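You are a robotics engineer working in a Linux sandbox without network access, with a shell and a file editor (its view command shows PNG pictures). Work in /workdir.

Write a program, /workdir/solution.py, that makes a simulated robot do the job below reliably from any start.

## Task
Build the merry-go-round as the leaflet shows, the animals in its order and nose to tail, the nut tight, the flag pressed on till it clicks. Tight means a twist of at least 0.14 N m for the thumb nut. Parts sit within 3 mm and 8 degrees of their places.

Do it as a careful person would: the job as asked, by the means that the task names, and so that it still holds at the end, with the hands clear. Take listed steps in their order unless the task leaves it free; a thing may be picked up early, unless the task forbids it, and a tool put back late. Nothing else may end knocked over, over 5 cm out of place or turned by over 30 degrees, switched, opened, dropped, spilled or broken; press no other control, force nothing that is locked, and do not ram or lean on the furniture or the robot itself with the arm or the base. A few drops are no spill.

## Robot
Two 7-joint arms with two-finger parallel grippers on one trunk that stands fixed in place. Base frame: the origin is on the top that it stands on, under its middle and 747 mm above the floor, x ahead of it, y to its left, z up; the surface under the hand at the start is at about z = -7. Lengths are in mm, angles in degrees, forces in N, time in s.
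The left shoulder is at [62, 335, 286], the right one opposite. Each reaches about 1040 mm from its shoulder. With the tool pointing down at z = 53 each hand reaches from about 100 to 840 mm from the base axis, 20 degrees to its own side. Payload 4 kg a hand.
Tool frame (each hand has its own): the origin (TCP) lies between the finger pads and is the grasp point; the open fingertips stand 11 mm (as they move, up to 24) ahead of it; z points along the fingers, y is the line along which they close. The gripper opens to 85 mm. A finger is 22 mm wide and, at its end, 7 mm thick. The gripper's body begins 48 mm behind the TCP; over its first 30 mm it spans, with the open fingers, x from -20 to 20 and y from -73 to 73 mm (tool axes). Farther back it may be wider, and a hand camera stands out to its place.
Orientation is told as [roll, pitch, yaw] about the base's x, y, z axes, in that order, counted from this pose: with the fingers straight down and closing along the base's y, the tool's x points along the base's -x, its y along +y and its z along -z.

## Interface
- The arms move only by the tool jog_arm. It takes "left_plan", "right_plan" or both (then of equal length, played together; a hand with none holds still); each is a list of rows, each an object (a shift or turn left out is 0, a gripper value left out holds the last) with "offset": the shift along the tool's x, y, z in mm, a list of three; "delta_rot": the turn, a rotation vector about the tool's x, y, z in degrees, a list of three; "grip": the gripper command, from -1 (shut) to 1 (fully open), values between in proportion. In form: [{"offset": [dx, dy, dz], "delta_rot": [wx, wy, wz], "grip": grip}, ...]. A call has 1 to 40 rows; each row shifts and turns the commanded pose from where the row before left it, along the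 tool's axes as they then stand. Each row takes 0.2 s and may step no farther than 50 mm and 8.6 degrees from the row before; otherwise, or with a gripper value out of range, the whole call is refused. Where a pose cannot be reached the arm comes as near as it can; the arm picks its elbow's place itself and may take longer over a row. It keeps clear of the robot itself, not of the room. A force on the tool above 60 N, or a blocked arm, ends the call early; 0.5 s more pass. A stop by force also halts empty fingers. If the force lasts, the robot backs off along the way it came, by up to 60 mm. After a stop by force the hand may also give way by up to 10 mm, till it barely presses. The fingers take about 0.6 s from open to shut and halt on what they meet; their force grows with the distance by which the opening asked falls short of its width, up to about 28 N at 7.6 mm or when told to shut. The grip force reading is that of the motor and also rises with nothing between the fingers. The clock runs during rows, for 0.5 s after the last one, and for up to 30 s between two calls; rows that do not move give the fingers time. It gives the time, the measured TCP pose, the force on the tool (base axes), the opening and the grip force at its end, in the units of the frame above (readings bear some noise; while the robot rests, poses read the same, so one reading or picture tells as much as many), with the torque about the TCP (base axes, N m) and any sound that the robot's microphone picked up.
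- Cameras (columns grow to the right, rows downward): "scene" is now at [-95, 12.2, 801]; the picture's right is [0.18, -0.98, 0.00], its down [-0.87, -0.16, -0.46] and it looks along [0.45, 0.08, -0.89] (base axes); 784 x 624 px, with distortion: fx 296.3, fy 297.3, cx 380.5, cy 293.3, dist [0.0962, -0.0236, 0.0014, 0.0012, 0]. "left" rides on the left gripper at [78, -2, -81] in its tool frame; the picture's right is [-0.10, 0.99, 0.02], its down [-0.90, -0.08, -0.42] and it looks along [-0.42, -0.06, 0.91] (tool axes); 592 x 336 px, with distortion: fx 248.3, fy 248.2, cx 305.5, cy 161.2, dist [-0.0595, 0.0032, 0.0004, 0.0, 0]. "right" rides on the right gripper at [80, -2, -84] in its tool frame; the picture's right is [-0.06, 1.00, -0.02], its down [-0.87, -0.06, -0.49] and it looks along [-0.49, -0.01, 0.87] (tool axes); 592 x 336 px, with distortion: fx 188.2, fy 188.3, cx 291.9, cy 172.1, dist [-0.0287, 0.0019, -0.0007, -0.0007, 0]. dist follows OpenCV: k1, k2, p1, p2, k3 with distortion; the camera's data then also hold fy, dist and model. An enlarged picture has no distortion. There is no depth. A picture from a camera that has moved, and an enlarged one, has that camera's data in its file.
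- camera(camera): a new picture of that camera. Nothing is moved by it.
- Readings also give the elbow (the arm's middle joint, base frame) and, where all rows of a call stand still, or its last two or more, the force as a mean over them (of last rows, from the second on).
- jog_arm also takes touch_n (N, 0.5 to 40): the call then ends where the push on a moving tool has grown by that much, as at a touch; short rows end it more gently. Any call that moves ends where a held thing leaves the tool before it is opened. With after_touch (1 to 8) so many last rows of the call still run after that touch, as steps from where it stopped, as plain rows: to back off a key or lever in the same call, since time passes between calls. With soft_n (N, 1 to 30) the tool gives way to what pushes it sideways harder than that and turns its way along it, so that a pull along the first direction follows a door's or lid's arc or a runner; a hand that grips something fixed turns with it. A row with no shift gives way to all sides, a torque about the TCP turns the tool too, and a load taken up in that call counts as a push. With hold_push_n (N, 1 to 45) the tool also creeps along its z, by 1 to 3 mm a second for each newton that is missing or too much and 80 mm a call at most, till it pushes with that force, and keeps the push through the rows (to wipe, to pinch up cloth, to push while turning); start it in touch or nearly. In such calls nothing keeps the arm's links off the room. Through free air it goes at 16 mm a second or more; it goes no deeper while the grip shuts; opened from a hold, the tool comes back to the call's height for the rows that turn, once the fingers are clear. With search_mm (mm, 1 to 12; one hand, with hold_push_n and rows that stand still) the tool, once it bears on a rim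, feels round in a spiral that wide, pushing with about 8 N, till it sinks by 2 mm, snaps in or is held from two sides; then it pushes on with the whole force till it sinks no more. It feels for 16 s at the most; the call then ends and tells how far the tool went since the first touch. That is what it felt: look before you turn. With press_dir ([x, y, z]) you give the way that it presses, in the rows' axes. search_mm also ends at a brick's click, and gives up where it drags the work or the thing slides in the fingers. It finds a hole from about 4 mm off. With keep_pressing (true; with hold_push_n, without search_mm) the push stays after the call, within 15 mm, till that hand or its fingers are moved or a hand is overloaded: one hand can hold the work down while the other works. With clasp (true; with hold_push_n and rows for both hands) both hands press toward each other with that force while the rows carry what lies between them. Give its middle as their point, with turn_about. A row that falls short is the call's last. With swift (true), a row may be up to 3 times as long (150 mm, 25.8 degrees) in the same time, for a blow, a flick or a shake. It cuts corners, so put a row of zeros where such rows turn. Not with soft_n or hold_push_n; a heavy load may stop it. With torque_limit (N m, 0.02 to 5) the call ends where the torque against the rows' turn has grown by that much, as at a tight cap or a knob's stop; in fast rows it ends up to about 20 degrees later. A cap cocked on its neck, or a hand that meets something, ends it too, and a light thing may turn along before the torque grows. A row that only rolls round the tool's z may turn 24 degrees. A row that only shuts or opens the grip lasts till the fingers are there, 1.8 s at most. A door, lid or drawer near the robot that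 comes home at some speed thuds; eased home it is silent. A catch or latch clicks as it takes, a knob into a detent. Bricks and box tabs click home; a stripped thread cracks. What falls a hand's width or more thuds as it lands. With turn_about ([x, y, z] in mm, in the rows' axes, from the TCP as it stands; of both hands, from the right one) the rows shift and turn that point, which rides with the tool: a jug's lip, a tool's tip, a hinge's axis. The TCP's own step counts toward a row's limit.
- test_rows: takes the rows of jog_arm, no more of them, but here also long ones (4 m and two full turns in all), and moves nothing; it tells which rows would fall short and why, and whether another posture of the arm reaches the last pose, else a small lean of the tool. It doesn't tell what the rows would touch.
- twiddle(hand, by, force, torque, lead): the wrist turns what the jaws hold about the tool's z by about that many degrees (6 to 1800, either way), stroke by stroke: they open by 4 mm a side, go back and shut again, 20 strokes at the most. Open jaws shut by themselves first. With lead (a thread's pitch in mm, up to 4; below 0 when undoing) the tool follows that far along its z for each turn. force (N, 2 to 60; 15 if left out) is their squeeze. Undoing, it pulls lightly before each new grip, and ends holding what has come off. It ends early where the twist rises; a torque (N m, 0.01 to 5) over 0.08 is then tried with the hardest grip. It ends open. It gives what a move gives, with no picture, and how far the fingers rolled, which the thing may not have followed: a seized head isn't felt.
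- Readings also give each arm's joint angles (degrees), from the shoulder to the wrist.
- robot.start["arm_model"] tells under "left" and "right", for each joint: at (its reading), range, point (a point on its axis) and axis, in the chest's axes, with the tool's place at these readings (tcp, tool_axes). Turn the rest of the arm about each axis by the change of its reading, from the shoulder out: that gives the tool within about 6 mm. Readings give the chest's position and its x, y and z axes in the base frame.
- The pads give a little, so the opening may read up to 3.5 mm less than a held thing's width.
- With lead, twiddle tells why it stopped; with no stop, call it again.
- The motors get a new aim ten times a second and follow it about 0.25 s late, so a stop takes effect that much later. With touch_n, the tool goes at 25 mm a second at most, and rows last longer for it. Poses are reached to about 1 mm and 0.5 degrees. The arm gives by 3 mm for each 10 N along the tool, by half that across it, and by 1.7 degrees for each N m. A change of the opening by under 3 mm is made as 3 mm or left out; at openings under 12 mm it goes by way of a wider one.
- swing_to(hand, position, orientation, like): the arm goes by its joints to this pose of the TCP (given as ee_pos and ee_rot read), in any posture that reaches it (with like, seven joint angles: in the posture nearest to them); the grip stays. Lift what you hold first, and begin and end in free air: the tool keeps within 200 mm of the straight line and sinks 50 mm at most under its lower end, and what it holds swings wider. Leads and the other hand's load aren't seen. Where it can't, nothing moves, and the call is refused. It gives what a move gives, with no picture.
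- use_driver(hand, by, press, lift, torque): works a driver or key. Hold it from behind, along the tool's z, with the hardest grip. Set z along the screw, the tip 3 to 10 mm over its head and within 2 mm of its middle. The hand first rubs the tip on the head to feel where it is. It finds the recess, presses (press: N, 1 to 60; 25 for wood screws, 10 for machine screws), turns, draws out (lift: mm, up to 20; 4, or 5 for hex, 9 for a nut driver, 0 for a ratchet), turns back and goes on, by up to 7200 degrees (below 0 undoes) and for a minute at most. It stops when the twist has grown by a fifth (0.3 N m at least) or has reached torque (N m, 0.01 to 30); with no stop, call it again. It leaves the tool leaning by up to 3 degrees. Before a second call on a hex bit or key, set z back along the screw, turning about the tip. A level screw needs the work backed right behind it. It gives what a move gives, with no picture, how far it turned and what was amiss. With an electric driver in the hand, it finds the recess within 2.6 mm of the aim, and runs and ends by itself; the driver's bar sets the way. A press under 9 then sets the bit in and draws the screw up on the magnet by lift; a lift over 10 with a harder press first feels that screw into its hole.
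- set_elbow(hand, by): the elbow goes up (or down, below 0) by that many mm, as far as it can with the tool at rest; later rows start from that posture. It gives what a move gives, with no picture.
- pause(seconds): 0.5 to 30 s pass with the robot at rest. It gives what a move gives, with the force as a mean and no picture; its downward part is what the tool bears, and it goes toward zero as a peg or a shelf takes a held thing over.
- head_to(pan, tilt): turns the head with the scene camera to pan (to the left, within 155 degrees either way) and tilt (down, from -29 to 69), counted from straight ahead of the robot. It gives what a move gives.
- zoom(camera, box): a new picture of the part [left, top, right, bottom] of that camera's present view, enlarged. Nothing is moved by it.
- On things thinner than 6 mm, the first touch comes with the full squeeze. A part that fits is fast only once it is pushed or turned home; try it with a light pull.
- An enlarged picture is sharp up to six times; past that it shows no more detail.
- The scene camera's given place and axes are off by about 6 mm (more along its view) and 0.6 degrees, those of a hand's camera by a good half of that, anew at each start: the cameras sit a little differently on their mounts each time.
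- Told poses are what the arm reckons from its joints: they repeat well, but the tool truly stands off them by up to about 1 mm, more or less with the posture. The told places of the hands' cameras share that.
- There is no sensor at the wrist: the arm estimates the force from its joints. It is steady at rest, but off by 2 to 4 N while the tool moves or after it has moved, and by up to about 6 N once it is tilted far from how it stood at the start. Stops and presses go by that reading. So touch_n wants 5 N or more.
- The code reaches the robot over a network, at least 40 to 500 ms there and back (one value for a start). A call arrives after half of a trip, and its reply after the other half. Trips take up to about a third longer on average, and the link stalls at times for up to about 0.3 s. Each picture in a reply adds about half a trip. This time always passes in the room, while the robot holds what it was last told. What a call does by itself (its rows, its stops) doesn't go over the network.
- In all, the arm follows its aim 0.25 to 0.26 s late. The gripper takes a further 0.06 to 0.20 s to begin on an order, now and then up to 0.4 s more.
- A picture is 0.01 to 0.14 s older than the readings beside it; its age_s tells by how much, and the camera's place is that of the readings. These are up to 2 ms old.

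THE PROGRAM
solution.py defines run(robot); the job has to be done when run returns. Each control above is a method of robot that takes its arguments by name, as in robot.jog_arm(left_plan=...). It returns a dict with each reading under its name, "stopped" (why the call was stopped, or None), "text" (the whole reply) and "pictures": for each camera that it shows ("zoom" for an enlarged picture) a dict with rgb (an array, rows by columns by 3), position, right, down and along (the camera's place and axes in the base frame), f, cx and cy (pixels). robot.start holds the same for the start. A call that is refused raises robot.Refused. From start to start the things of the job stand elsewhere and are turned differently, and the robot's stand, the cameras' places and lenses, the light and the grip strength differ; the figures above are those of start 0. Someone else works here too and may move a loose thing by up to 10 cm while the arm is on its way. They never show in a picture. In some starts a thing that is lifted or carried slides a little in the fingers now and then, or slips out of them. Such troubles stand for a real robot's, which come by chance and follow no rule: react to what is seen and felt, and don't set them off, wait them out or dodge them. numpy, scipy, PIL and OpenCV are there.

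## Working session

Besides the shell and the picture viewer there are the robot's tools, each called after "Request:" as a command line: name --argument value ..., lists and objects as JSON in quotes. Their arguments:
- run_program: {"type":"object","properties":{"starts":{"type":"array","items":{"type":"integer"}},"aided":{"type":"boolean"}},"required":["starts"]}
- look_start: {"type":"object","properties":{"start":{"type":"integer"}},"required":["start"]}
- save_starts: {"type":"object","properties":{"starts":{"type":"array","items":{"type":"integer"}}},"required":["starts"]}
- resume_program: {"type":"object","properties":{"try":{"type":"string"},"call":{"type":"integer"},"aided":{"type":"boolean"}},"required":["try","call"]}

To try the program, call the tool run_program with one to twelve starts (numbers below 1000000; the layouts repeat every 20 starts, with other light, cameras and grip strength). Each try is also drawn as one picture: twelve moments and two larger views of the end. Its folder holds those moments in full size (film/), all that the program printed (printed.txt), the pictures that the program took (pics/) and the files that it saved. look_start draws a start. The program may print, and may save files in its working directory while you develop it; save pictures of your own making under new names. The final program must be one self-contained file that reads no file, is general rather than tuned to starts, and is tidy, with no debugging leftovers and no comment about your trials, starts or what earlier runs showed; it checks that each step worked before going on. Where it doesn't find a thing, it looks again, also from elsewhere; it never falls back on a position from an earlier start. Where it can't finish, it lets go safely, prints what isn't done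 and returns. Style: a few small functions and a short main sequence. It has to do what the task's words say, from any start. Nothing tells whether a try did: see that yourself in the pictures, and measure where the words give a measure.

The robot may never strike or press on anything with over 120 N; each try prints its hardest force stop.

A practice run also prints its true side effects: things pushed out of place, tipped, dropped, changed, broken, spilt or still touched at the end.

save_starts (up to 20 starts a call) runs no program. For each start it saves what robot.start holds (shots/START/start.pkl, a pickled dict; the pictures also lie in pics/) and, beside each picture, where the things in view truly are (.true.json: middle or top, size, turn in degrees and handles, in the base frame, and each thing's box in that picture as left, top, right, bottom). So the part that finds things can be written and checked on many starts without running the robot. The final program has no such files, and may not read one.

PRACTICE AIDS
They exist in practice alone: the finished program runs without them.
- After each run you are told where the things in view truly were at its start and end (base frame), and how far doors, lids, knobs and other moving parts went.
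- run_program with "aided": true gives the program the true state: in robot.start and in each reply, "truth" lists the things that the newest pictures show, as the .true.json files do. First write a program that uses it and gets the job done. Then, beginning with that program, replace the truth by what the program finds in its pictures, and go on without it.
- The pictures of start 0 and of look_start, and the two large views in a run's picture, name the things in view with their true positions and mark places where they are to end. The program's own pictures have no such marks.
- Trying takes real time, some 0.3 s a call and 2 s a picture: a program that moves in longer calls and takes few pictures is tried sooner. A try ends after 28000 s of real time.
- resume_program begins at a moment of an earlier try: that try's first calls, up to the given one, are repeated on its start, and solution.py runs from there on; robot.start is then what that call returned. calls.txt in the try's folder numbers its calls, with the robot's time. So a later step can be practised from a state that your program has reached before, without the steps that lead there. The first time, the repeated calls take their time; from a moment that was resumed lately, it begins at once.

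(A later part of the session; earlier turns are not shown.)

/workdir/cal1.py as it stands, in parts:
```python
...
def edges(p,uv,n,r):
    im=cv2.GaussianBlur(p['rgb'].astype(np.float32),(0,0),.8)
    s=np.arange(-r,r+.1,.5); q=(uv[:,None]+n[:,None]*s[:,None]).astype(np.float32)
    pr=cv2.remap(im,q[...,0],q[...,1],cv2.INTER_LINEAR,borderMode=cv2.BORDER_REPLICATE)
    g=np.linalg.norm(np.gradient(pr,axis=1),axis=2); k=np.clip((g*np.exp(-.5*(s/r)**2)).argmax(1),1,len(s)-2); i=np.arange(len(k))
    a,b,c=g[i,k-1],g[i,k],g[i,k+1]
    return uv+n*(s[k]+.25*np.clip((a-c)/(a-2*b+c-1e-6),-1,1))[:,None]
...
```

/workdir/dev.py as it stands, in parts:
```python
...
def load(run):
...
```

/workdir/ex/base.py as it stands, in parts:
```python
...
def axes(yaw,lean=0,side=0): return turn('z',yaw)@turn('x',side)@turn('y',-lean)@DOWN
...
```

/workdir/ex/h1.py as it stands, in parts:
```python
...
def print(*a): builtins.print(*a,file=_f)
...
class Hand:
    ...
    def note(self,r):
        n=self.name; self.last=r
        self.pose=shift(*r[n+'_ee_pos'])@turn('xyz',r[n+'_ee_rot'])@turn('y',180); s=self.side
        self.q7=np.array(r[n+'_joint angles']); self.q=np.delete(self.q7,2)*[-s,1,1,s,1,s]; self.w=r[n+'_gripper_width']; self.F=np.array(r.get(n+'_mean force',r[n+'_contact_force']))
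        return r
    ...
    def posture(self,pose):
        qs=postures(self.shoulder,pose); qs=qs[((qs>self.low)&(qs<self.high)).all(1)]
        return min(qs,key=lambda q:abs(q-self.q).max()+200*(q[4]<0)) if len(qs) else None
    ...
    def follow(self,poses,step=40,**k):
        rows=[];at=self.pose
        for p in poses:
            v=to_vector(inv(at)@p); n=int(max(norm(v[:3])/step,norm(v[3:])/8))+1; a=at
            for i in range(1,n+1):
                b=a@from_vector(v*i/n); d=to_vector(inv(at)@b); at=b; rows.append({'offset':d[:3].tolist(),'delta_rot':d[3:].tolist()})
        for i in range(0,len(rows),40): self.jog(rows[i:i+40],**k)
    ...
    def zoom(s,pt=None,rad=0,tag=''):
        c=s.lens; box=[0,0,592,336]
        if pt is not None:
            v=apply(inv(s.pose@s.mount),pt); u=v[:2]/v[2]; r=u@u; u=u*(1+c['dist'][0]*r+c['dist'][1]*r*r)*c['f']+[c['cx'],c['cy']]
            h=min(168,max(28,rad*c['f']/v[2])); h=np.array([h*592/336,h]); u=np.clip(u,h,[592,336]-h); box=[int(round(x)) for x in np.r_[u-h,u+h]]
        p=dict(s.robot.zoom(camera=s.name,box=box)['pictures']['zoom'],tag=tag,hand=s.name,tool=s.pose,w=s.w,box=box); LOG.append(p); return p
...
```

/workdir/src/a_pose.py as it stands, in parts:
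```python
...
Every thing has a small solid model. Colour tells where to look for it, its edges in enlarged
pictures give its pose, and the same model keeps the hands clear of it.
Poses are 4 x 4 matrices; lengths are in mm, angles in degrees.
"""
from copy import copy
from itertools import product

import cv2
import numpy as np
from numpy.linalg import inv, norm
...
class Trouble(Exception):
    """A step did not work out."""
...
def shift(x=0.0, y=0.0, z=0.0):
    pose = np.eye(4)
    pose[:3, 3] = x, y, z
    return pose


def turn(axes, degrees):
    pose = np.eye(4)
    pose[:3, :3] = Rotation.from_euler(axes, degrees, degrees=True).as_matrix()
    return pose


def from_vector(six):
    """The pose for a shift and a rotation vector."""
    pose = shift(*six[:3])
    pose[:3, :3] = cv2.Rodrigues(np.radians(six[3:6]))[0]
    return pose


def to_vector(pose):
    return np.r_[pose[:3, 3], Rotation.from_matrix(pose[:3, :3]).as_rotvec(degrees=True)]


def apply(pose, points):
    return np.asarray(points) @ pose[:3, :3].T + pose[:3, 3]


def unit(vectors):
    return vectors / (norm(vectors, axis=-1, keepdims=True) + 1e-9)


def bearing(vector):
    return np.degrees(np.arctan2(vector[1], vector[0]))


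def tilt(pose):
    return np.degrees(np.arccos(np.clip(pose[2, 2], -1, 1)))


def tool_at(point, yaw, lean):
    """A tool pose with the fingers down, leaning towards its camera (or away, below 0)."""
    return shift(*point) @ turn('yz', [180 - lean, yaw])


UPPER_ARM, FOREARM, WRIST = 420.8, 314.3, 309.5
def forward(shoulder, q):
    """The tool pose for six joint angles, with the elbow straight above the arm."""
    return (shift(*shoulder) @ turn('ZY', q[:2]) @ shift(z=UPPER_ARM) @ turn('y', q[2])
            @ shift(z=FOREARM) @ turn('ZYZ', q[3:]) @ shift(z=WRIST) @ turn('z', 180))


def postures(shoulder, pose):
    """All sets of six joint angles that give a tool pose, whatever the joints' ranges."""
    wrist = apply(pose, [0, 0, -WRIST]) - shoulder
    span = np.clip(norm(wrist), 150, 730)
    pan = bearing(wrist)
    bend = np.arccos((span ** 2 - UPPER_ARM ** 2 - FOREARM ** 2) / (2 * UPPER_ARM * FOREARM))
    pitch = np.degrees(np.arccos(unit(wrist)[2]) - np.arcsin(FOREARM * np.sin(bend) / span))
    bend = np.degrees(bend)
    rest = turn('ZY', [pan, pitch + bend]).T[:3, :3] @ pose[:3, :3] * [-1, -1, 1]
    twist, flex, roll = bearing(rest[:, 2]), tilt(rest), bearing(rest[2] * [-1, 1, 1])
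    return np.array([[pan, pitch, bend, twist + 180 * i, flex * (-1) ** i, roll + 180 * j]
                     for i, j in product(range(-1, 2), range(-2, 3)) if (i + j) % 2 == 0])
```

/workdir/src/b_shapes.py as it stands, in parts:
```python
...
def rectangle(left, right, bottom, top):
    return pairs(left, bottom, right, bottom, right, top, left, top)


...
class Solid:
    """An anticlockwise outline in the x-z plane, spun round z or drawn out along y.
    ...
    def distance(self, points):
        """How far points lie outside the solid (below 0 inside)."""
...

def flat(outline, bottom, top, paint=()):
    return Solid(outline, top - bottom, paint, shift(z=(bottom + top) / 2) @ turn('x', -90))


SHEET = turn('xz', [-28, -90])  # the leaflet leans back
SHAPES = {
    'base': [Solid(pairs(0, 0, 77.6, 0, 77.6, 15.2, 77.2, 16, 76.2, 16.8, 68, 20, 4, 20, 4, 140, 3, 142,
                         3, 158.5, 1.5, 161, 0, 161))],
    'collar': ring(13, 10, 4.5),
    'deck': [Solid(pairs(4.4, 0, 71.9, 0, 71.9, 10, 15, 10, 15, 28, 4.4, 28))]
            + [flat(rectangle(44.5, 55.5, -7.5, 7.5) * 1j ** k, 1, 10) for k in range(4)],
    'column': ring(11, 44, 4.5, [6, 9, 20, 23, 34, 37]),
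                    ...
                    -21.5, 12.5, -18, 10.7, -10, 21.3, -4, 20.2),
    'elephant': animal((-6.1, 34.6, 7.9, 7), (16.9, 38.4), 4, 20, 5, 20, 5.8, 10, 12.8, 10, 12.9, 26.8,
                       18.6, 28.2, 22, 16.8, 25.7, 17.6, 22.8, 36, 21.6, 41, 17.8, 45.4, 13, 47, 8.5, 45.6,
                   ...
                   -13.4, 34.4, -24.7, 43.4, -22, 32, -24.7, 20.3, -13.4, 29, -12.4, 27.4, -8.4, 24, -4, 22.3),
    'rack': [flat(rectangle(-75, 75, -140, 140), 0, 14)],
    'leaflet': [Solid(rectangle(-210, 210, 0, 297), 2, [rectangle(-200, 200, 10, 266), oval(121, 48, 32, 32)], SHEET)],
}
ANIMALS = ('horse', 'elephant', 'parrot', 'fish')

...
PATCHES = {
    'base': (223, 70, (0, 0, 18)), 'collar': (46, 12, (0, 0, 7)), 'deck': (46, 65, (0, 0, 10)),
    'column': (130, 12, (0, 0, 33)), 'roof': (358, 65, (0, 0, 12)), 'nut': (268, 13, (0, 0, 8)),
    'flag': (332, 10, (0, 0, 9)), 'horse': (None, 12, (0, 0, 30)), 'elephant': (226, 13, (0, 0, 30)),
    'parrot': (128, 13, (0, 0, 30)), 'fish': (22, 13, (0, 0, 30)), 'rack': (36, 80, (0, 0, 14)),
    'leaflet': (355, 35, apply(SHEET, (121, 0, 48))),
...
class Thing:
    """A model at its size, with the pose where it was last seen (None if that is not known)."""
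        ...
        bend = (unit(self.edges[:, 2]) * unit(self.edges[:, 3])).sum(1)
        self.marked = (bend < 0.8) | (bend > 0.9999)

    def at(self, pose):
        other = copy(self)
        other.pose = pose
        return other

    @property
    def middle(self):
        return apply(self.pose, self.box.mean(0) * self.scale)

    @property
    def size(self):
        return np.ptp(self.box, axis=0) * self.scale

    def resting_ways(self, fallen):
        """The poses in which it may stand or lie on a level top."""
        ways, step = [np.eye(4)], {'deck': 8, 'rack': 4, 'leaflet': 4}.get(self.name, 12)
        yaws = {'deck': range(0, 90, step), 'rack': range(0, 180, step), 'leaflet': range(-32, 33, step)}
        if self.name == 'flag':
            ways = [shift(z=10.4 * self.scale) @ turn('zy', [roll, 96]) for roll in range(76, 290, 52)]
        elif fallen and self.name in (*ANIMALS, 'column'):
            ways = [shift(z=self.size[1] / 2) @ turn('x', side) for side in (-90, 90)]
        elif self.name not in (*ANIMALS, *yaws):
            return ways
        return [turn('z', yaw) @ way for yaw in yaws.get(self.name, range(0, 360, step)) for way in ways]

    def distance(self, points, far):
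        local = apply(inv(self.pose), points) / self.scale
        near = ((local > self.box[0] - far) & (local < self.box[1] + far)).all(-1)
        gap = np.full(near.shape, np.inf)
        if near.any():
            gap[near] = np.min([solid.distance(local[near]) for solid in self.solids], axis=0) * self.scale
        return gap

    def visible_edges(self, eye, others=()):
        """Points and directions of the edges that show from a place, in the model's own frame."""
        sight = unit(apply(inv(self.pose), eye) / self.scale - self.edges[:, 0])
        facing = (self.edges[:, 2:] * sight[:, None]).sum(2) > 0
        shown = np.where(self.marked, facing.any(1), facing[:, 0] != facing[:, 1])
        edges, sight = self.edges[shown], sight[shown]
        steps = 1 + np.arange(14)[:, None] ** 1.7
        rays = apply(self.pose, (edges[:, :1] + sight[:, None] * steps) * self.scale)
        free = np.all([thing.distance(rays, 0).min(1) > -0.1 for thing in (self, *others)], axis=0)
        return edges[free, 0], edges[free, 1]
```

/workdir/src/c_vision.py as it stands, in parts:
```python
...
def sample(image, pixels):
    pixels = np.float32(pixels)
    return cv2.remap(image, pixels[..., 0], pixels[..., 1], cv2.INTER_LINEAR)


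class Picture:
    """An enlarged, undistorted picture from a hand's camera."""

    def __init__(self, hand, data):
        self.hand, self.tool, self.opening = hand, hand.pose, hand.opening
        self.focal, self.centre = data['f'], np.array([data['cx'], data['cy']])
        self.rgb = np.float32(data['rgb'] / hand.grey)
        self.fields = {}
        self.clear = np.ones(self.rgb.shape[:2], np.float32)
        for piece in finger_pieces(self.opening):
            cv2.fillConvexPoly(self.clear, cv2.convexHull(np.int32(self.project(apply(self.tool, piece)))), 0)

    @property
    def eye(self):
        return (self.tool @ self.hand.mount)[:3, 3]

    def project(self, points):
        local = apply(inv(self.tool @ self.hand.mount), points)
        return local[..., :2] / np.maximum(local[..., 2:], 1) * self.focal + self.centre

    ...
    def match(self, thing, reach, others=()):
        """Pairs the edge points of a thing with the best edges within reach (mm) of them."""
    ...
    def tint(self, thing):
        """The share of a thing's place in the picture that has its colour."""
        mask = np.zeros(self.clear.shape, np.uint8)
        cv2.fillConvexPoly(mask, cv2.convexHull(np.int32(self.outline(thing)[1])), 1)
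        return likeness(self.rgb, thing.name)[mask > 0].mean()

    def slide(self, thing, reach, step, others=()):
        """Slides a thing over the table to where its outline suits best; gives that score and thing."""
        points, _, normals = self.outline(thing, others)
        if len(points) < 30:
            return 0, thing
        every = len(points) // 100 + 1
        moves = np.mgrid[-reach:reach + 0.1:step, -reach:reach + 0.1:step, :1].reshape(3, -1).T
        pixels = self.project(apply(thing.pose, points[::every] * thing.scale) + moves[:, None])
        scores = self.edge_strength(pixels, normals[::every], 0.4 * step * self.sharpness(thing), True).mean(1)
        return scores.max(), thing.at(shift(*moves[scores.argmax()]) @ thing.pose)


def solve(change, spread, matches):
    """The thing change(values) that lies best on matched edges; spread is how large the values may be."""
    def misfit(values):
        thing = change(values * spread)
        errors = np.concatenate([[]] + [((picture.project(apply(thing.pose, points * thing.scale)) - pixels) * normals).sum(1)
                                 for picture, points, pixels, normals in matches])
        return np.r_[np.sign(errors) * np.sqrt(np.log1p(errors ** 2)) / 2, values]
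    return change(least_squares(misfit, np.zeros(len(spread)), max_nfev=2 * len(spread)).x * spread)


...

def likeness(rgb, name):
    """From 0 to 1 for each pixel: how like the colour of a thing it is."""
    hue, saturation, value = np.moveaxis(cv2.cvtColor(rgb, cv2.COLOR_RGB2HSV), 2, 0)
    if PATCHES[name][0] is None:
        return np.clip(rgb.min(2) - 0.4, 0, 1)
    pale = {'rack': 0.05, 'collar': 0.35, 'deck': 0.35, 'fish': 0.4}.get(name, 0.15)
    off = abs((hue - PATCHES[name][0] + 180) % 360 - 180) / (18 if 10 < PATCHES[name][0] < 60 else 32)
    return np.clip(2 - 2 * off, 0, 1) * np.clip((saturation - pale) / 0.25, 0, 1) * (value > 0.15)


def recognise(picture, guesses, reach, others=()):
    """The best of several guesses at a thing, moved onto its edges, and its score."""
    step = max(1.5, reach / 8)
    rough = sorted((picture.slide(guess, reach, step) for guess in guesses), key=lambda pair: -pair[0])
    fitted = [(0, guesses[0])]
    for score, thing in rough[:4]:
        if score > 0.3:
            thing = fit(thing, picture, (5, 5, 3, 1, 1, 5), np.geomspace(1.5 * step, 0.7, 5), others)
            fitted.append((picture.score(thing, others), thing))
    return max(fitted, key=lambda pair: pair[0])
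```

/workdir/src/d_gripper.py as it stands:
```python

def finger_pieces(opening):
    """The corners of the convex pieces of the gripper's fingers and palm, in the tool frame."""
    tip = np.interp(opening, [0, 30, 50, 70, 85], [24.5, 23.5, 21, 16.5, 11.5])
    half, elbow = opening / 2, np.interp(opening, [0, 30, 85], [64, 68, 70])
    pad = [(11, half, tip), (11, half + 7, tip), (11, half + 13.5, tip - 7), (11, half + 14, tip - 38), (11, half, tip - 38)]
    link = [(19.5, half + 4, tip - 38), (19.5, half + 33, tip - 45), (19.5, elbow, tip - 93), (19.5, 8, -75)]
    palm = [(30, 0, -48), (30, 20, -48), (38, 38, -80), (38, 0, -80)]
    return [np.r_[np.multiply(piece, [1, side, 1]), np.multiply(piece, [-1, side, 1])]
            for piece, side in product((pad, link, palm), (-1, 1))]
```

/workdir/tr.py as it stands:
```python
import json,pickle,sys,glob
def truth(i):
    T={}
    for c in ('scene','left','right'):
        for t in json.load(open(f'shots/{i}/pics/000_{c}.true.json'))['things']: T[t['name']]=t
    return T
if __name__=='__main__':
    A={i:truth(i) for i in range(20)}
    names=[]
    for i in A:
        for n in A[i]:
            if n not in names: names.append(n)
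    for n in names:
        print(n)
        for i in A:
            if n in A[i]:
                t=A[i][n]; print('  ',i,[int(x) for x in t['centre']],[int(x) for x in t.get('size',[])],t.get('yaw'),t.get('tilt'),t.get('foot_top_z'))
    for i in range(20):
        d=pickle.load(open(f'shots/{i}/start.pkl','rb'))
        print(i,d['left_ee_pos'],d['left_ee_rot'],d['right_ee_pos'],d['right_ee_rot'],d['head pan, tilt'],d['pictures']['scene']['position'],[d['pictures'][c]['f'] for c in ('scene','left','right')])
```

View /workdir/v/a.png

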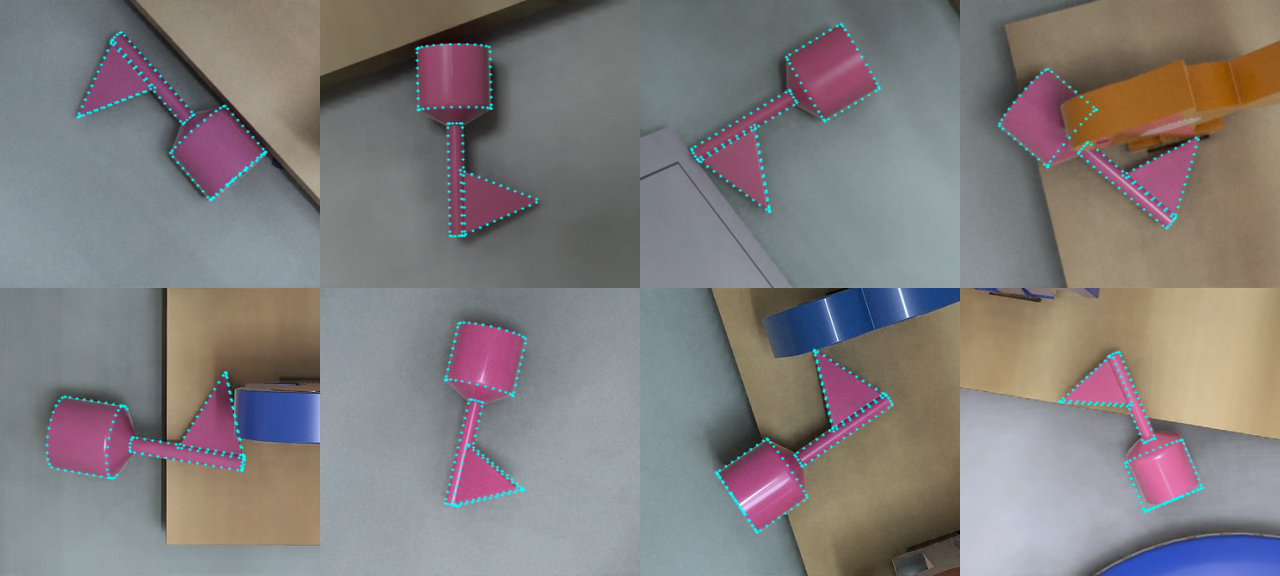

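```bash
cd /workdir && mkdir -p old && cp -r src old/src1 && python - <<'E'
import re
s=open('src/a_pose.py').read()
s=s.replace("from copy import copy\nfrom itertools import product\n","from copy import copy\nfrom functools import lru_cache\nfrom itertools import product\nfrom operator import itemgetter\n")
s=s[:s.index('def postures')]+'''def posture(shoulder, pose):
    """The six joint angles that give a tool pose."""
    wrist = apply(pose, [0, 0, -WRIST]) - shoulder
    span = np.clip(norm(wrist), 150, 730)
    bend = np.arccos((span ** 2 - UPPER_ARM ** 2 - FOREARM ** 2) / (2 * UPPER_ARM * FOREARM))
    pitch = np.degrees(np.arccos(unit(wrist)[2]) - np.arcsin(FOREARM * np.sin(bend) / span))
    pan, bend = bearing(wrist), np.degrees(bend)
    rest = turn('ZY', [pan, pitch + bend]).T[:3, :3] @ pose[:3, :3] * [-1, -1, 1]
    return np.array([pan, pitch, bend, bearing(rest[:, 2]), tilt(rest), bearing(rest[2] * [-1, 1, 1])])


def cheapest(options, surcharge):
    """The item of (cost, item) pairs that costs least with its surcharge; None if all cost infinitely much."""
    best = np.inf, None
    for cost, item in sorted(options, key=itemgetter(0)):
        if cost < best[0] - 0.3:
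            best = min(best, (cost + surcharge(item), item), key=itemgetter(0))
    return best[1]
'''
open('src/a_pose.py','w').write(s)
s=open('src/b_shapes.py').read()
s=s.replace("SHEET = turn('xz', [-28, -90])  # the leaflet leans back","SHEET = shift(z=9) @ turn('xz', [-31, -90])  # the leaflet leans back\nDECK_SLOTS = [turn('z', 90 * k) @ shift(50, 0, 10) @ turn('z', 90) for k in range(4)]\nRACK_SLOTS = [shift(40, y, 14) for y in (-105, -35, 35, 105)]")
s=s.replace('''def flat(outline, bottom, top, paint=()):
    return Solid(outline, top - bottom, paint, shift(z=(bottom + top) / 2) @ turn('x', -90))
''','''def block(length, width, height, top):
    outline = rectangle(-length / 2, length / 2, -width / 2, width / 2)
    return Solid(outline, height, pose=top @ shift(z=-height / 2) @ turn('x', -90))
''')
s=s.replace("+ [flat(rectangle(44.5, 55.5, -7.5, 7.5) * 1j ** k, 1, 10) for k in range(4)]","+ [block(15, 11, 9, slot) for slot in DECK_SLOTS]")
s=s.replace("[flat(rectangle(-75, 75, -140, 140), 0, 14)]","[block(150, 280, 14, shift(z=14))] + [block(15, 11, 9, slot) for slot in RACK_SLOTS]")
s=s.replace("ANIMALS = ('horse', 'elephant', 'parrot', 'fish')","ANIMALS = ('elephant', 'parrot', 'fish', 'horse')\nRINGS = ('collar', 'column', 'nut')")
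a=s.index('    def resting_ways'); b=s.index('    def distance(self, points, far)')
s=s[:a]+'''    @property
    def points(self):
        return apply(self.pose, self.edges[::len(self.edges) // 400 + 1, 0] * self.scale)

    def alike(self):
        """All the poses in which it takes up the same room."""
        if self.name in (*ANIMALS, 'rack', 'leaflet'):
            return [self.pose]
        if self.name == 'deck':
            return [self.pose @ turn('z', yaw) for yaw in range(0, 360, 90)]
        ends = [self.pose]
        if self.name in RINGS:
            ends.append(self.pose @ shift(z=self.size[2]) @ turn('x', 180))
        return [shift(*end[:3, 3]) @ turn('ZYZ', [bearing(end[:, 2]), tilt(end), spin])
                for end, spin in product(ends, range(0, 360, 20)) if tilt(end) < 135]

    def resting_ways(self):
        """The poses in which it may stand or lie on a level top."""
        ways, yaws = [np.eye(4)], {'deck': range(0, 90, 8), 'rack': range(-40, 41, 4), 'leaflet': range(-32, 33, 4)}
        if self.name == 'flag':
            lying = (96, 76), (96, 128), (96, 180), (96, -128), (96, -76), (73, 80), (73, -80)
            ways = [shift(z=10 * self.scale) @ turn('YZ', angles) for angles in lying]
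        elif self.name in ANIMALS:
            ways += [shift(z=self.size[1] / 2) @ turn('x', side) for side in (-90, 90)]
        elif self.name in RINGS:
            ways = [shift(z=self.size[0] / 2) @ turn('y', 90)]
        elif self.name not in yaws:
            return ways
        return [np.eye(4)] + [turn('z', yaw) @ way for yaw in yaws.get(self.name, range(0, 360, 12)) for way in ways]

'''+s[b:]
s=s.replace('''    def distance(self, points, far):
''','''    def distance(self, points, far):
        """How far points lie outside it; infinite for those that are clearly farther than far."""
''')
s=s.replace('''    def at(self, pose):
        other = copy(self)
        other.pose = pose
''','''    def at(self, pose, growth=1):
        other = copy(self)
        other.pose, other.scale = pose, self.scale * growth
''')
open('src/b_shapes.py','w').write(s)

s=open('src/c_vision.py').read()
s=s.replace('''    """An enlarged, undistorted picture from a hand's camera."""

    def __init__(self, hand, data):
        self.hand, self.tool, self.opening = hand, hand.pose, hand.opening
''','''    """An enlarged, undistorted picture from a hand's camera; blinds ride with the tool and block its view."""

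    def __init__(self, hand, data, tool, blinds):
        self.hand, self.tool = hand, tool
''').replace('''        for piece in finger_pieces(self.opening):
            cv2.fillConvexPoly(self.clear, cv2.convexHull(np.int32(self.project(apply(self.tool, piece)))), 0)''','''        for blind in blinds:
            cv2.fillConvexPoly(self.clear, cv2.convexHull(np.int32(self.project(apply(tool, blind)))), 0)''')
s=s.replace("def slide(self, thing, reach, step, others=()):","def slide(self, thing, reach, step):").replace('''        points, _, normals = self.outline(thing, others)
''','''        points, _, normals = self.outline(thing)
''')
s=s[:s.index('def solve')]+'''def likeness(rgb, name):
    """From 0 to 1 for each pixel: how like the colour of a thing it is."""
    hue, saturation, value = np.moveaxis(cv2.cvtColor(rgb, cv2.COLOR_RGB2HSV), 2, 0)
    if PATCHES[name][0] is None:
        return np.clip(rgb.min(2) - 0.4, 0, 1)
    pale = {'rack': 0.05, 'collar': 0.35, 'deck': 0.35, 'fish': 0.4}.get(name, 0.15)
    off = abs((hue - PATCHES[name][0] + 180) % 360 - 180) / (18 if 10 < PATCHES[name][0] < 60 else 32)
    return np.clip(2 - 2 * off, 0, 1) * np.clip((saturation - pale) / 0.25, 0, 1) * (value > 0.15)


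def solve(change, spread, matches):
    """The thing change(values) that lies best on matched edges; spread is how large the values may be."""
    def misfit(values):
        thing, errors = change(values * spread), []
        for picture, points, pixels, normals in matches:
            errors.extend(((picture.project(apply(thing.pose, points * thing.scale)) - pixels) * normals).sum(1))
        return np.r_[np.sign(errors) * np.sqrt(np.log1p(np.square(errors))) / 2, values]
    return change(least_squares(misfit, np.zeros(len(spread)), max_nfev=2 * len(spread)).x * spread)


def fit(thing, pictures, spread, reach, others=(), axes=np.eye(4)):
    """Moves a thing onto its edges, by about spread along and round some axes; gives its score and the thing."""
    pivot = shift(*(thing.middle - axes[:3, 3])) @ axes
    rest = inv(pivot) @ thing.pose
    for within in np.geomspace(reach, 0.6, 5):
        matches = [match for picture in pictures for match in picture.match(thing, within, others)]
        thing = solve(lambda six: thing.at(pivot @ from_vector(six) @ rest), spread, matches)
    return np.mean([picture.score(thing, others) for picture in pictures]), thing


SEEN = 0.65  # the score from which a thing counts as seen


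def recognise(picture, guesses, reach, others):
    """Scores and things, best first, for those guesses at a thing that the picture bears out."""
    step = np.clip(reach / 8, 1.5, 5)
    rough = sorted((picture.slide(guess, reach, step) for guess in guesses), key=itemgetter(0))
    fine = [fit(thing, [picture], (5, 5, 5, 3, 3, 5), 1.5 * step, others) for score, thing in rough[-4:] if score > 0.25]
    return sorted((pair for pair in fine if pair[0] > SEEN), key=itemgetter(0), reverse=True)


def crossing(eyes, points):
    """Where the lines of sight from eyes through points come nearest to each other."""
    across = [np.eye(3) - np.outer(way, way) for way in unit(np.subtract(points, eyes))]
    return np.linalg.lstsq(sum(across), sum(a @ point for a, point in zip(across, points)), rcond=None)[0]
'''
open('src/c_vision.py','w').write(s)
E
rm src/d_gripper.py
cat > src/e_room.py <<'E'


# ---------------------------------------------------------------- the room

HEIGHTS = {'base': 0, 'collar': 20, 'deck': 30, 'column': 58, 'roof': 102, 'nut': 134, 'flag': 149}
ROD_TIP = 161


class Room:
    """What is known about the table and the things on it."""

    def __init__(self):
        self.things = {name: Thing(name) for name in SHAPES}
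        self.known, self.built, self.order = set(), ['base'], list(ANIMALS)
        self.table, self.sides, self.growths = -5.0, (-460, 460), (0.93, 1, 1.07)
        arm = [Solid(rectangle(0, 50, -20, 400)), block(112, 112, 30, shift(z=10))]
        mast = [Solid(rectangle(0, 60, -20, 900)), block(145, 110, 80, shift(12, 0, 170))]
        self.fixtures = [Thing('arm', 1, shift(60, y), arm) for y in (-330, 330)] + [Thing('mast', 1, shift(), mast)]

    def __getitem__(self, name):
        return self.things[name]

    @property
    def anchor(self):
        """The topmost of the large discs on the rod: it shows where the merry-go-round stands."""
        return self[[name for name in self.built if name in ('base', 'deck', 'roof')][-1]]

    def others(self, *names):
        return [self[name] for name in SHAPES if name in self.known and name not in names] + self.fixtures

    def note(self, thing):
        """Takes over a new sighting. What is built moves as one."""
        before = self[thing.name]
        if thing.name == 'deck' and before.pose is not None:
            thing = thing.at(max(thing.alike(), key=lambda pose: pose[:, 0] @ before.pose[:, 0]))
        if before is self.anchor and before.pose is not None:
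            for name in self.built:
                self.things[name] = self[name].at(level(thing.pose) @ inv(level(before.pose)) @ self[name].pose)
        self.things[thing.name] = thing
        self.known.add(thing.name)

    def measure(self, base):
        """Takes the table's height and extent and the size of the kit from the base."""
        self.table, self.growths = base.pose[2, 3], (1,)
        self.sides = min(-460, base.pose[1, 3] - 620), max(460, base.pose[1, 3] + 560)
        self.note(base)
        for name in SHAPES.keys() - {'leaflet'}:
            self[name].scale = base.scale

    def seat(self, name):
        """The pose of a part in the finished merry-go-round."""
        scale = self['base'].scale
        if name in ANIMALS:
            return level(self['deck'].pose) @ scaled(DECK_SLOTS[self.order.index(name)], scale)
        return shift(*self.anchor.pose[:3, 3]) @ shift(z=(HEIGHTS[name] - HEIGHTS[self.anchor.name]) * scale)

    def ground(self, point, name):
        """The height of the top on which a thing would rest at a point."""
        plumb = np.r_[point[:2], self.table] + np.c_[50:-0.1:-0.2] * [0, 0, 1]
        inside = plumb[:, 2] < self.table + 0.1
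        for top in self.others(name):
            if top.name in ('rack', 'base', 'deck', 'roof') and name not in ('rack', 'base', 'leaflet'):
                inside |= top.distance(plumb, 1) < 0.1
        return self[name].pose[2, 3] if name in self.built[1:] else plumb[inside.argmax(), 2]

    def spots(self, picture, name):
        """The likeliest places of a thing by its colour, leaving out what is known to be something else."""
        hue, radius, place = PATCHES[name]
        grid = np.mgrid[-40:640:2.0, -700:720:2.0, :1].transpose(3, 1, 2, 0)[0] + [0, 0, self.table + place[2]]
        like = sample(likeness(picture.rgb, name) * picture.clear, picture.project(grid))
        patch = cv2.GaussianBlur(like, (0, 0), radius / 4) - cv2.GaussianBlur(like, (0, 0), radius * 0.8)
        peaks = (patch == cv2.dilate(patch, np.ones((radius, radius)))) & (patch > 0.05)
        last = self['rack' if name in ANIMALS and self[name].pose is None else name]
        away = 0 if last.pose is None else np.minimum(last.distance(grid[peaks], 200), 200)
        spots = grid[peaks][np.argsort(-patch[peaks] / (away + 100))]
        rays = spots[:, None] + unit(picture.eye - spots)[:, None] * np.c_[-30:400:5]
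        mimics = [other for other in self.others(name, 'rack') if other.name not in PATCHES or other.name == 'leaflet'
                  or other.name != 'horse' and np.cos(np.radians(PATCHES[other.name][0] - (hue or 0))) > 0.85]
        return spots[np.all([other.distance(rays, 5).min(1, initial=9) > 3 for other in mimics], axis=0)]

    def guesses(self, picture, name, spot):
        """A thing in each pose in which it might show its colour at a spot."""
        sight, ground = picture.eye - spot, self.ground(spot, name)
        for way, growth in product(self[name].resting_ways(), self.growths if name == 'base' else [1]):
            patch = apply(way, np.multiply(PATCHES[name][2], self[name].scale))
            place = spot + sight * (ground + patch[2] - spot[2]) / sight[2]
            yield self[name].at(shift(*(place - patch)) @ way, growth)
E
python - <<'E'
s=open('/workdir/src/a_pose.py').read()
s=s.replace('''def tool_at(''','''def level(pose):
    return shift(*pose[:3, 3]) @ turn('z', bearing(pose[:, 0]))


def scaled(pose, scale):
    return shift(*pose[:3, 3] * (scale - 1)) @ pose


def tool_at(''')
open('/workdir/src/a_pose.py','w').write(s)
E
cat > src/f_hand.py <<'E'


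# ---------------------------------------------------------------- the hands

def fingertip(opening):
    """How far the fingertips stand ahead of the tool's origin."""
    return np.interp(opening, [0, 30, 50, 70, 85], [24.5, 23.5, 21, 16.5, 11.5])


def spaced(start, end, spacing):
    return np.linspace(start, end, int(np.max(np.abs(np.subtract(end, start))) / spacing) + 2)


@lru_cache(None)
def gripper(opening):
    """Points that fill the gripper, piece by piece, from cross-sections (z, x from and to, y from and to)."""
    tip, half = fingertip(opening), opening / 2
    finger = [(tip, -11, 11, half, half + 7), (tip - 7, -11, 11, half, half + 13.5), (tip - 37, -11, 11, half, half + 14),
              (tip - 41, -19.5, 19.5, half + 4, half + 33), (tip - 93, -19.5, 19.5, 8, 70)]
    body = [(-48, -30, 30, 0, 20), (-78, -38, 38, 0, 38), (-84, -55, 40, 0, 30), (-125, -55, 45, 0, 38),
            (-140, -46, 75, 0, 46), (-350, -46, 55, 0, 46)]
    camera = [(-80, 66, 98, 0, 16), (-112, 40, 98, 0, 16)]
    pieces = []
    for part, side in product((finger, body, camera), (-1, 1)):
        for near, far in zip(part, part[1:]):
            gap = 4 + (tip - near[0]) / 14
            pieces.append(np.array([(x, y * side, z) for z, *sides in spaced(near, far, gap)
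                                    for x, y in product(spaced(*sides[:2], gap), spaced(*sides[2:], gap))]))
    return pieces


class Hand:
    """An arm with its gripper and camera. The pose of a held thing is kept in the tool's frame."""

    def __init__(self, robot, room, name):
        self.robot, self.room, self.name, self.side = robot, room, name, 1 if name == 'left' else -1
        self.shoulder = np.array([60, 330 * self.side, 286])
        self.limits = np.array([[-95 + 18 * self.side, -40, 20, -165, 12, -170], [95 + 18 * self.side, 110, 140, 165, 112, 170]])
        self.parking = tool_at((400, 370 * self.side, 350), 180, 0)
        self.held = self.partner = None
        self.read(robot.start)
        self.lens = robot.camera(camera=name)['pictures'][name]
        camera = shift(*self.lens['position'])
        camera[:3, :3] = np.c_[self.lens['right'], self.lens['down'], self.lens['along']]
        self.mount, self.grey = inv(self.pose) @ from_vector(to_vector(camera)), None

    def read(self, reply):
        place, angles = reply[self.name + '_ee_pos'], reply[self.name + '_ee_rot']
        self.pose = shift(*place) @ turn('xyz', angles) @ turn('y', 180)
        self.opening, self.joints = reply[self.name + '_gripper_width'], reply[self.name + '_joint angles']

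    def call(self, control, **arguments):
        try:
            reply = control(**arguments)
        except self.robot.Refused as refusal:
            raise Trouble(f'the robot refused: {refusal}') from None
        self.read(reply)
        if self.held and ('left the tool' in reply['text'] or self.opening < 4):
            name, self.held = self.held.name, None
            raise Trouble(f'the {name} slipped out of the fingers')
        return reply

    def jog(self, rows, **options):
        return self.call(self.robot.jog_arm, **{self.name + '_plan': rows}, **options)

    def open(self, opening):
        self.held = None
        self.jog([{'grip': float(opening / 42.5 - 1)}])

    def follow(self, poses, step, **options):
        """Goes through poses in rows of at most step mm; gives the reply to the last call."""
        rows = []
        for start, end in zip([self.pose, *poses], poses):
            way = to_vector(inv(start) @ end)
            stops = [from_vector(way * share) for share in spaced(0, 1, 1 / max(norm(way[:3]) / step, norm(way[3:]) / 8, 0.5))]
            rows += [to_vector(inv(a) @ b).tolist() for a, b in zip(stops, stops[1:])]
        for first in range(0, len(rows), 40):
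            reply = self.jog([{'offset': row[:3], 'delta_rot': row[3:]} for row in rows[first:first + 40]], **options)
            if reply['stopped']:
                break
        return reply

    def miss(self, pose):
        return norm(to_vector(inv(self.pose) @ pose))

    def move(self, pose, step=12, within=0.3):
        """Goes straight to a pose through free air."""
        for _ in range(3):
            if self.miss(pose) > within and self.follow([pose], step)['stopped']:
                raise Trouble(f'the {self.name} hand was stopped on its way')
        if self.miss(pose) > 3:
            raise Trouble(f'the {self.name} hand fell short of its aim')

    def feel(self, pose, step):
        """Goes slowly towards a pose; tells whether it touched something."""
        return bool(self.follow([pose], step, touch_n=7)['stopped'])

    def swing(self, pose):
        """Goes to a pose by the joints, into the posture that the plans count on."""
        like = np.insert(posture(self.shoulder, pose) * [-self.side, 1, 1, self.side, 1, self.side], 2, 0)
        angles = Rotation.from_matrix((pose @ turn('y', 180))[:3, :3]).as_euler('xyz', degrees=True)
        self.call(self.robot.swing_to, hand=self.name, position=pose[:3, 3].tolist(), orientation=angles.tolist(),
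                  like=like.tolist())

    def strain(self, poses, slack=0):
        """How near poses bring the joints to their ends; infinite if the arm cannot pass through them."""
        joints = np.array([posture(self.shoulder, pose) for pose in poses])
        spare = np.minimum(joints - self.limits[0], self.limits[1] - joints).min(0)
        if spare.min() < -slack or abs(np.diff(joints, axis=0)).max(initial=0) > 120:
            return np.inf
        return np.exp(-spare / 12).sum()

    def crowding(self, poses, opening, margin=0):
        """How near the hand comes to things at some poses; infinite if it would not clear them."""
        points = np.concatenate(gripper(round(opening)))[::5 if margin else 1]
        need = margin + 0.8 + (fingertip(opening) - points[:, 2]) / 22
        if self.held:
            points, need = np.r_[points, self.held.points], np.r_[need, [margin + 0.8] * len(self.held.points)]
        points = np.array([apply(pose, points) for pose in poses])
        y, z = points[..., 1], points[..., 2]
        gaps = [z - self.room.table, y - self.room.sides[0] + margin, self.room.sides[1] - y + margin,
                np.maximum(self.side * y + 290, 320 - z)]  # the last is the parked arm
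        tightness = np.array([(gap / need).min() for gap in gaps + [t.distance(points, 30) for t in self.room.others()]])
        return np.inf if tightness.min() < 1 else (tightness ** -2).sum()

    def ways(self, goal):
        """Paths to a goal, lowest first: each goes straight up, across by the joints and straight down."""
        def rises(pose, heights):
            for height in heights:
                above = shift(z=height) @ pose
                if self.strain([pose, above], 5) + self.crowding([above], self.opening, 10) < np.inf:
                    yield height, posture(self.shoulder, above)
        heights = 0, 15, 30, 60, 100, 140, 180, 230, 290
        ends = product(rises(self.pose, heights), rises(goal, heights))
        for (_, start), (_, end) in sorted(ends, key=lambda pair: pair[0][0] + pair[1][0]):
            yield [forward(self.shoulder, joints) for joints in spaced(start, end, 2.2)]

    def travel(self, goal, within=2):
        """Goes to a pose by a way that is clear of all that is known, with the other hand out of the way."""
        if self.miss(goal) < 5:
            return self.move(goal, within=within)
        self.partner.travel(self.partner.parking)
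        path = next((way for way in self.ways(goal) if self.crowding(way, self.opening, 9.5) < np.inf), None)
        if path is None:
            raise Trouble(f'the {self.name} hand has no clear way')
        self.move(path[0], within=2)
        if self.follow(path[3:-1:3] + path[-1:], 40)['stopped']:
            raise Trouble(f'the {self.name} hand was stopped on its way')
        if abs(np.sin(np.radians(self.joints[1])) * self.joints[2]) > 12:
            self.call(self.robot.set_elbow, hand=self.name, by=150)
        self.move(goal, within=within)

    def blinds(self, with_held=True):
        fingers = [piece for piece in gripper(round(self.opening)) if piece[:, 2].min() > -83]
        return fingers + ([self.held.points] if self.held and with_held else [])

    def picture(self, point=None, radius=0, of_held=False):
        """A picture of the camera's whole view, or of what lies within a radius of a point."""
        size = np.array(self.lens['rgb'].shape[1::-1])
        middle = half = size / 2
        if point is not None:
            local = apply(inv(self.pose @ self.mount), point)
            ray = np.clip(local[:2] / max(local[2], 1), -2, 2)
            ray *= np.polyval([self.lens['dist'][1], self.lens['dist'][0], 1], ray @ ray)
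            half = size * np.clip(radius * self.lens['f'] / max(local[2], 1) / size[1], 1 / 12, 1 / 2)
            middle = np.clip(ray * self.lens['f'] + [self.lens['cx'], self.lens['cy']], half, size - half)
        box = [round(edge) for edge in np.r_[middle - half, middle + half]]
        data = self.robot.zoom(camera=self.name, box=box)['pictures']['zoom']
        if self.grey is None:
            self.grey = np.median(data['rgb'][:200, 150:450], axis=(0, 1))
        return Picture(self, data, self.pose, self.blinds(not of_held))

    def portrait(self, thing, of_held=False):
        return self.picture(thing.middle, thing.size.max() / 2 + 18, of_held)
E
cat > src/g_find.py <<'E'


# ---------------------------------------------------------------- finding things

def lookouts(hand, ahead):
    """Tool poses from which the camera looks over the table, or ahead at the leaflet."""
    if ahead:
        return [tool_at((380, y * hand.side, 390), 0, 35) for y in (10, 110)]
    places = (400, 370, 180, 0), (330, 330, 180, 10), (410, 120, 180, 0), (400, 220, 130, 10), (330, 300, 250, 0)
    return [tool_at((x, y * hand.side, 350), yaw * hand.side, lean) for x, y, yaw, lean in places]


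def spot(hand, overview, name):
    """Enlarges the likeliest places of a thing in an overview, and notes it if one of them shows it."""
    room, found = hand.room, []
    for place in room.spots(overview, name)[:4]:
        guesses = list(room.guesses(overview, name, place))
        reach = max(14, PATCHES[name][1] * 0.8)
        picture = hand.picture(guesses[0].middle, room[name].size.max() / 2 + reach + 8)
        seen = recognise(picture, guesses, reach, room.others(name))
        found += [(score, thing) for score, thing in seen if name == 'leaflet' or picture.tint(thing) > 0.15]
        if any(score > 0.8 for score, _ in found):
            break
    if found:
        room.note(max(found, key=itemgetter(0))[1])


def search(hand, *names):
    """Finds things anywhere on the table: from where the hands are, then from one lookout after another."""
    room, hands, ahead = hand.room, (hand, hand.partner), 'leaflet' in names
    room.known -= set(names)
    stations = [(each, each.pose) for each in hands if not ahead]
    for each, pose in stations + [(each, pose) for each in hands for pose in lookouts(each, ahead)]:
        each.travel(pose)
        overview = each.picture()
        for name in names:
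            if name not in room.known:
                spot(each, overview, name)
        if room.known.issuperset(names):
            return
    raise Trouble('not found: ' + ', '.join(name for name in names if name not in room.known))


def go_to_see(hand, thing, options):
    """Goes to that one of some (cost, tool pose) options that suits best for a picture of a thing."""
    def surcharge(pose):
        cost = hand.strain([pose, shift(z=100) @ pose])
        if cost < np.inf:
            cost += hand.crowding([pose], hand.opening, 5 if hand.held else 25)
        if cost < np.inf:
            view = Picture(hand, hand.lens, pose, hand.blinds())
            cost += 4 - 4 * len(view.outline(thing, hand.room.others(thing.name))[0]) / len(thing.visible_edges(view.eye)[0])
            if thing.name in ANIMALS:  # seen edge on, head and tail look much the same
                cost += 5 * max(0, 0.3 - abs(unit(view.eye - thing.middle) @ thing.pose[:3, 1]))
        return cost
    pose = cheapest(options, surcharge)
    if pose is None:
        raise Trouble(f'there is no view of the {thing.name}')
    hand.travel(pose)


def viewpoints(hand, thing, earlier):
    """Costs and tool poses that aim the camera at a thing, cheap if they differ from earlier pictures."""
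    now = posture(hand.shoulder, hand.pose)
    for yaw, lean, farther in product(range(0, 360, 20), (-50, -27, 0, 15), (0, 60, 130)):
        tool = tool_at((0, 0, 0), yaw, lean)
        pose = shift(*(thing.middle - apply(tool @ hand.mount, [0, 0, 215 + thing.size.max() / 3 + farther]))) @ tool
        cost = farther / 120 + 0.5 * (lean < 0) + abs(posture(hand.shoulder, pose) - now).max() / 200
        for picture in earlier:
            cost += 6 * max(0, 0.6 - norm((pose @ hand.mount)[:3, 2] - unit(thing.middle - picture.eye)))
        yield cost, pose


def look(hand, name, earlier):
    """A picture of a thing from a new side, and its likeliest poses; if it is gone, it is found anew."""
    room, earlier = hand.room, list(earlier)
    for _ in range(4):
        if name not in room.known:
            search(hand, name)
        thing = room[name]
        go_to_see(hand, thing, viewpoints(hand, thing, earlier))
        picture = hand.portrait(thing)
        patch = apply(thing.pose, np.multiply(PATCHES[name][2], thing.scale))
        found = recognise(picture, [thing, *room.guesses(picture, name, patch)], 14, room.others(name))
        if found:
            room.note(found[0][1])
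            return picture, [thing for _, thing in found]
        earlier.append(picture)
        room.known.discard(name)
    raise Trouble(f'the {name} cannot be made out')


def locate(hand, name):
    """Measures the pose of a thing from two sides."""
    room = hand.room
    views = [look(hand, name, [])]
    for _ in range(4):
        views.append(look(hand, name, [picture for picture, _ in views]))
        pictures, found = zip(*views[-2:])
        middle = crossing([picture.eye for picture in pictures], [things[0].middle for things in found])
        score, thing = max((fit(guess.at(shift(*(middle - guess.middle)) @ guess.pose), pictures, (3, 3, 3, 8, 8, 8), 2.5,
                                room.others(name)) for things in found for guess in things[:2]), key=itemgetter(0))
        if min(picture.score(thing, room.others(name)) for picture in pictures) > SEEN - 0.05:
            return room.note(thing)
    raise Trouble(f'the views of the {name} do not agree')


def glance(hand, thing, spread):
    """Corrects the pose of a thing from where the hand is; tells whether it is still about there."""
    picture, others = hand.portrait(thing), hand.room.others(thing.name)
    score, seen = max((fit(guess, [picture], spread, 2, others) for guess in (thing, picture.slide(thing, 6, 1.5)[1])),
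                      key=itemgetter(0))
    if score > SEEN - 0.1:
        hand.room.note(seen)
    return score > SEEN - 0.1


def calibrate(hand, size_spread):
    """Finds how the camera truly sits on the hand, from views of the base that have to agree."""
    room, told, matches = hand.room, hand.mount, []

    def change(values):
        hand.mount = told @ from_vector(values)
        return first.at(shift(*values[6:9]) @ level(first.pose), 1 + values[9])

    for _ in range(20):
        picture, found = look(hand, 'base', [match[0] for match in matches])
        if not matches:
            first = found[0]
        matches += picture.match(found[0], 0.7)
        base = solve(change, (3, 3, 5, 0.35, 0.35, 0.35, 20, 20, 20, size_spread), matches)
        if min(match[0].score(base) for match in matches) < SEEN - 0.1:
            matches, hand.mount = [], told
        elif len(matches) == 8:
            return room.measure(base)
    raise Trouble(f'the views of the {hand.name} camera do not agree')


ICONS = (110.5, 0, 257), (190.5, 0, 257), (-129.5, 0, 172), (-49.5, 0, 172)  # of the leaflet's four animal steps


def read_leaflet(hand):
    """The animals in the order in which the leaflet's steps show them."""
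    for pose in lookouts(hand, True):
        hand.travel(pose)
        glance(hand, hand.room['leaflet'], (8, 8, 8, 1, 1, 3))
        shares = []
        for icon in apply(hand.room['leaflet'].pose @ SHEET, ICONS):
            picture = hand.picture(icon, 30)
            pixels = picture.project(icon) + np.mgrid[-9:10, -9:10].T * picture.focal / norm(icon - picture.eye)
            shares.append([0 if name == 'horse' else sample(likeness(picture.rgb, name), pixels).mean() for name in ANIMALS])
        steps, animals = linear_sum_assignment(shares, maximize=True)
        if sorted(np.array(shares)[steps, animals])[1] > 0.05:
            return [ANIMALS[k] for k in animals]
    raise Trouble('the leaflet cannot be read')
E
cat > src/h_build.py <<'E'


# ---------------------------------------------------------------- handling the parts

def animal_holds(x, z, length):
    return [(shift(z=19), 10)] + [(shift(x, 0, z) @ turn('XZ', [side, 90]) @ shift(z=-3.5), length) for side in (-90, 90)]


def lying_hold(x, z, yaw, width):
    return shift(x, 0, z) @ turn('YZ', [-90, yaw]), width


# Where a part can be held: the place of the pads' lowest corners, with z up and y across the jaws, and its width there.
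HOLDS = {
    'collar': [(shift(z=1.8), 26), lying_hold(11, 13, 0, 26)],
    'deck': [(shift(z=13) @ turn('z', yaw), 30) for yaw in range(0, 90, 18)],
    'column': [(shift(z=25), 22), lying_hold(9, 36, 0, 22), lying_hold(9, 22, 90, 44)],
    'roof': [(shift(z=22), 30)],
    'nut': [(shift(z=3), 28), lying_hold(12, 16, 0, 28)],
    'flag': [(shift(z=4), 18), lying_hold(7, 13, 0, 18), lying_hold(3, 23, 90, 46)],
    'horse': animal_holds(0.5, 34, 50), 'elephant': animal_holds(2, 26, 46),
    'parrot': animal_holds(14.5, 43, 18), 'fish': animal_holds(0, 33, 48),
}
LEANS = 0, -15, 15, -25, 25, -36, 36, -43, 43, -50, 50, -56
BACK = shift(z=-35)  # from a grip to where the fingers are clear of the part


def grips(thing):
    """Ways to hold a thing as it lies: cost, tool pose in its frame, width, opening and the poses that it applies to."""
    for hold, width in HOLDS[thing.name]:
        width, poses = width * thing.scale, [pose for pose in thing.alike() if tilt(pose @ hold) < 38]
        for yaw, lean, play in product((0,) if len(poses) == 18 or thing.name == 'deck' else (0, 180), LEANS, (14, 6)):
            off = np.clip(lean / 3, -8, 8)
            tool = tool_at((0, 0, (11 - abs(off)) * np.sin(np.radians(abs(lean)))), yaw, lean) @ shift(-off, 0, -fingertip(width))
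            cost = abs(lean + 15) / 60 + 2 * (play < 10)
            yield cost, scaled(hold, thing.scale) @ tool, width, width + play, poses


def stances(hand, poses, opening):
    """Cost, joint angles and pose for those tool poses that the hand can come to, leave and lift a part from."""
    for pose in poses:
        cost = hand.strain([pose @ BACK, pose, shift(z=max(30, 200 - pose[2, 3])) @ pose])
        if cost < np.inf:
            cost += hand.crowding([pose, pose @ scaled(BACK, 0.4), pose @ BACK], opening)
        if cost < np.inf:  # clutter that has no model stands at the far side of the table
            yield cost + max(0, apply(pose, [40, 0, -120])[0] - 430) / 80, posture(hand.shoulder, pose), pose


def plan(hand, thing, goals):
    """The easiest way to take a thing to one of some poses: where to pick, how to hold and the goal. None if none."""
    best = np.inf, None
    for cost, grip, width, opening, poses in sorted(grips(thing), key=itemgetter(0)):
        picks = list(stances(hand, [pose @ grip for pose in poses], opening)) if cost + 1 < best[0] else []
        places = stances(hand, [goal @ grip for goal in goals if picks], opening)
        for pick, place in product(picks, places):
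            total = cost + pick[0] + place[0] + abs(pick[1] - place[1]).max() / 120
            if total < best[0]:
                best = total, (pick[2], grip, width, opening, place[2] @ inv(grip))
    return best[1]


def stopovers(room, thing):
    """Poses on the rack in which a thing that cannot go straight to its seat is easier to take."""
    rack, scale = room['rack'], thing.scale
    slots = [scaled(slot, scale) @ turn('z', yaw) for slot, yaw in product(RACK_SLOTS, (0, 180)) if thing.name in ANIMALS]
    way = max(thing.resting_ways(), key=lambda way: way[2, :3] @ thing.pose[2, :3])
    way = turn('z', 180 - bearing(way[:, 2])) @ way
    tops = [shift(*(scale * np.array([x, y, 14]) - thing.at(way).middle * [1, 1, 0])) @ way
            for x, y in product((-35, -10), range(-90, 91, 30))]
    for poses, gap in (slots, 5), (tops, 18):
        spots = [thing.at(level(rack.pose) @ pose) for pose in poses]
        yield [pose for spot in spots if norm(to_vector(inv(thing.pose) @ spot.pose)[3 * (poses is slots):]) > 30
               and min(other.distance(spot.points, 30).min() for other in room.others(thing.name, 'rack')) > gap
               for pose in spot.alike()[::3]]


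def pick(hand, name, pose, grip, width, opening):
    """Takes a thing, after a last look from just in front of it."""
    room, before = hand.room, hand.room[name]
    hand.open(opening)
    hand.travel(pose @ BACK, 0.5)
    if not glance(hand, before, (1, 1, 0.05, 0.05, 0.05, 0.5)):
        raise Trouble(f'the {name} is no longer where it was')
    pose = room[name].pose @ inv(before.pose) @ pose
    hand.move(pose @ BACK)
    if hand.feel(pose, 4) and hand.miss(pose) > 4:
        raise Trouble(f'the fingers met something on their way to the {name}')
    hand.open(0)
    if abs(hand.opening - width) > 5:
        raise Trouble(f'the fingers missed the {name}')
    hand.held = room[name].at(inv(pose) @ room[name].pose if name == 'flag' else inv(grip))
    room.known.discard(name)


def check_hold(hand):
    """Looks how the held thing sits between the fingers."""
    held = hand.held.at(hand.pose @ hand.held.pose)
    picture = hand.portrait(held, of_held=True)
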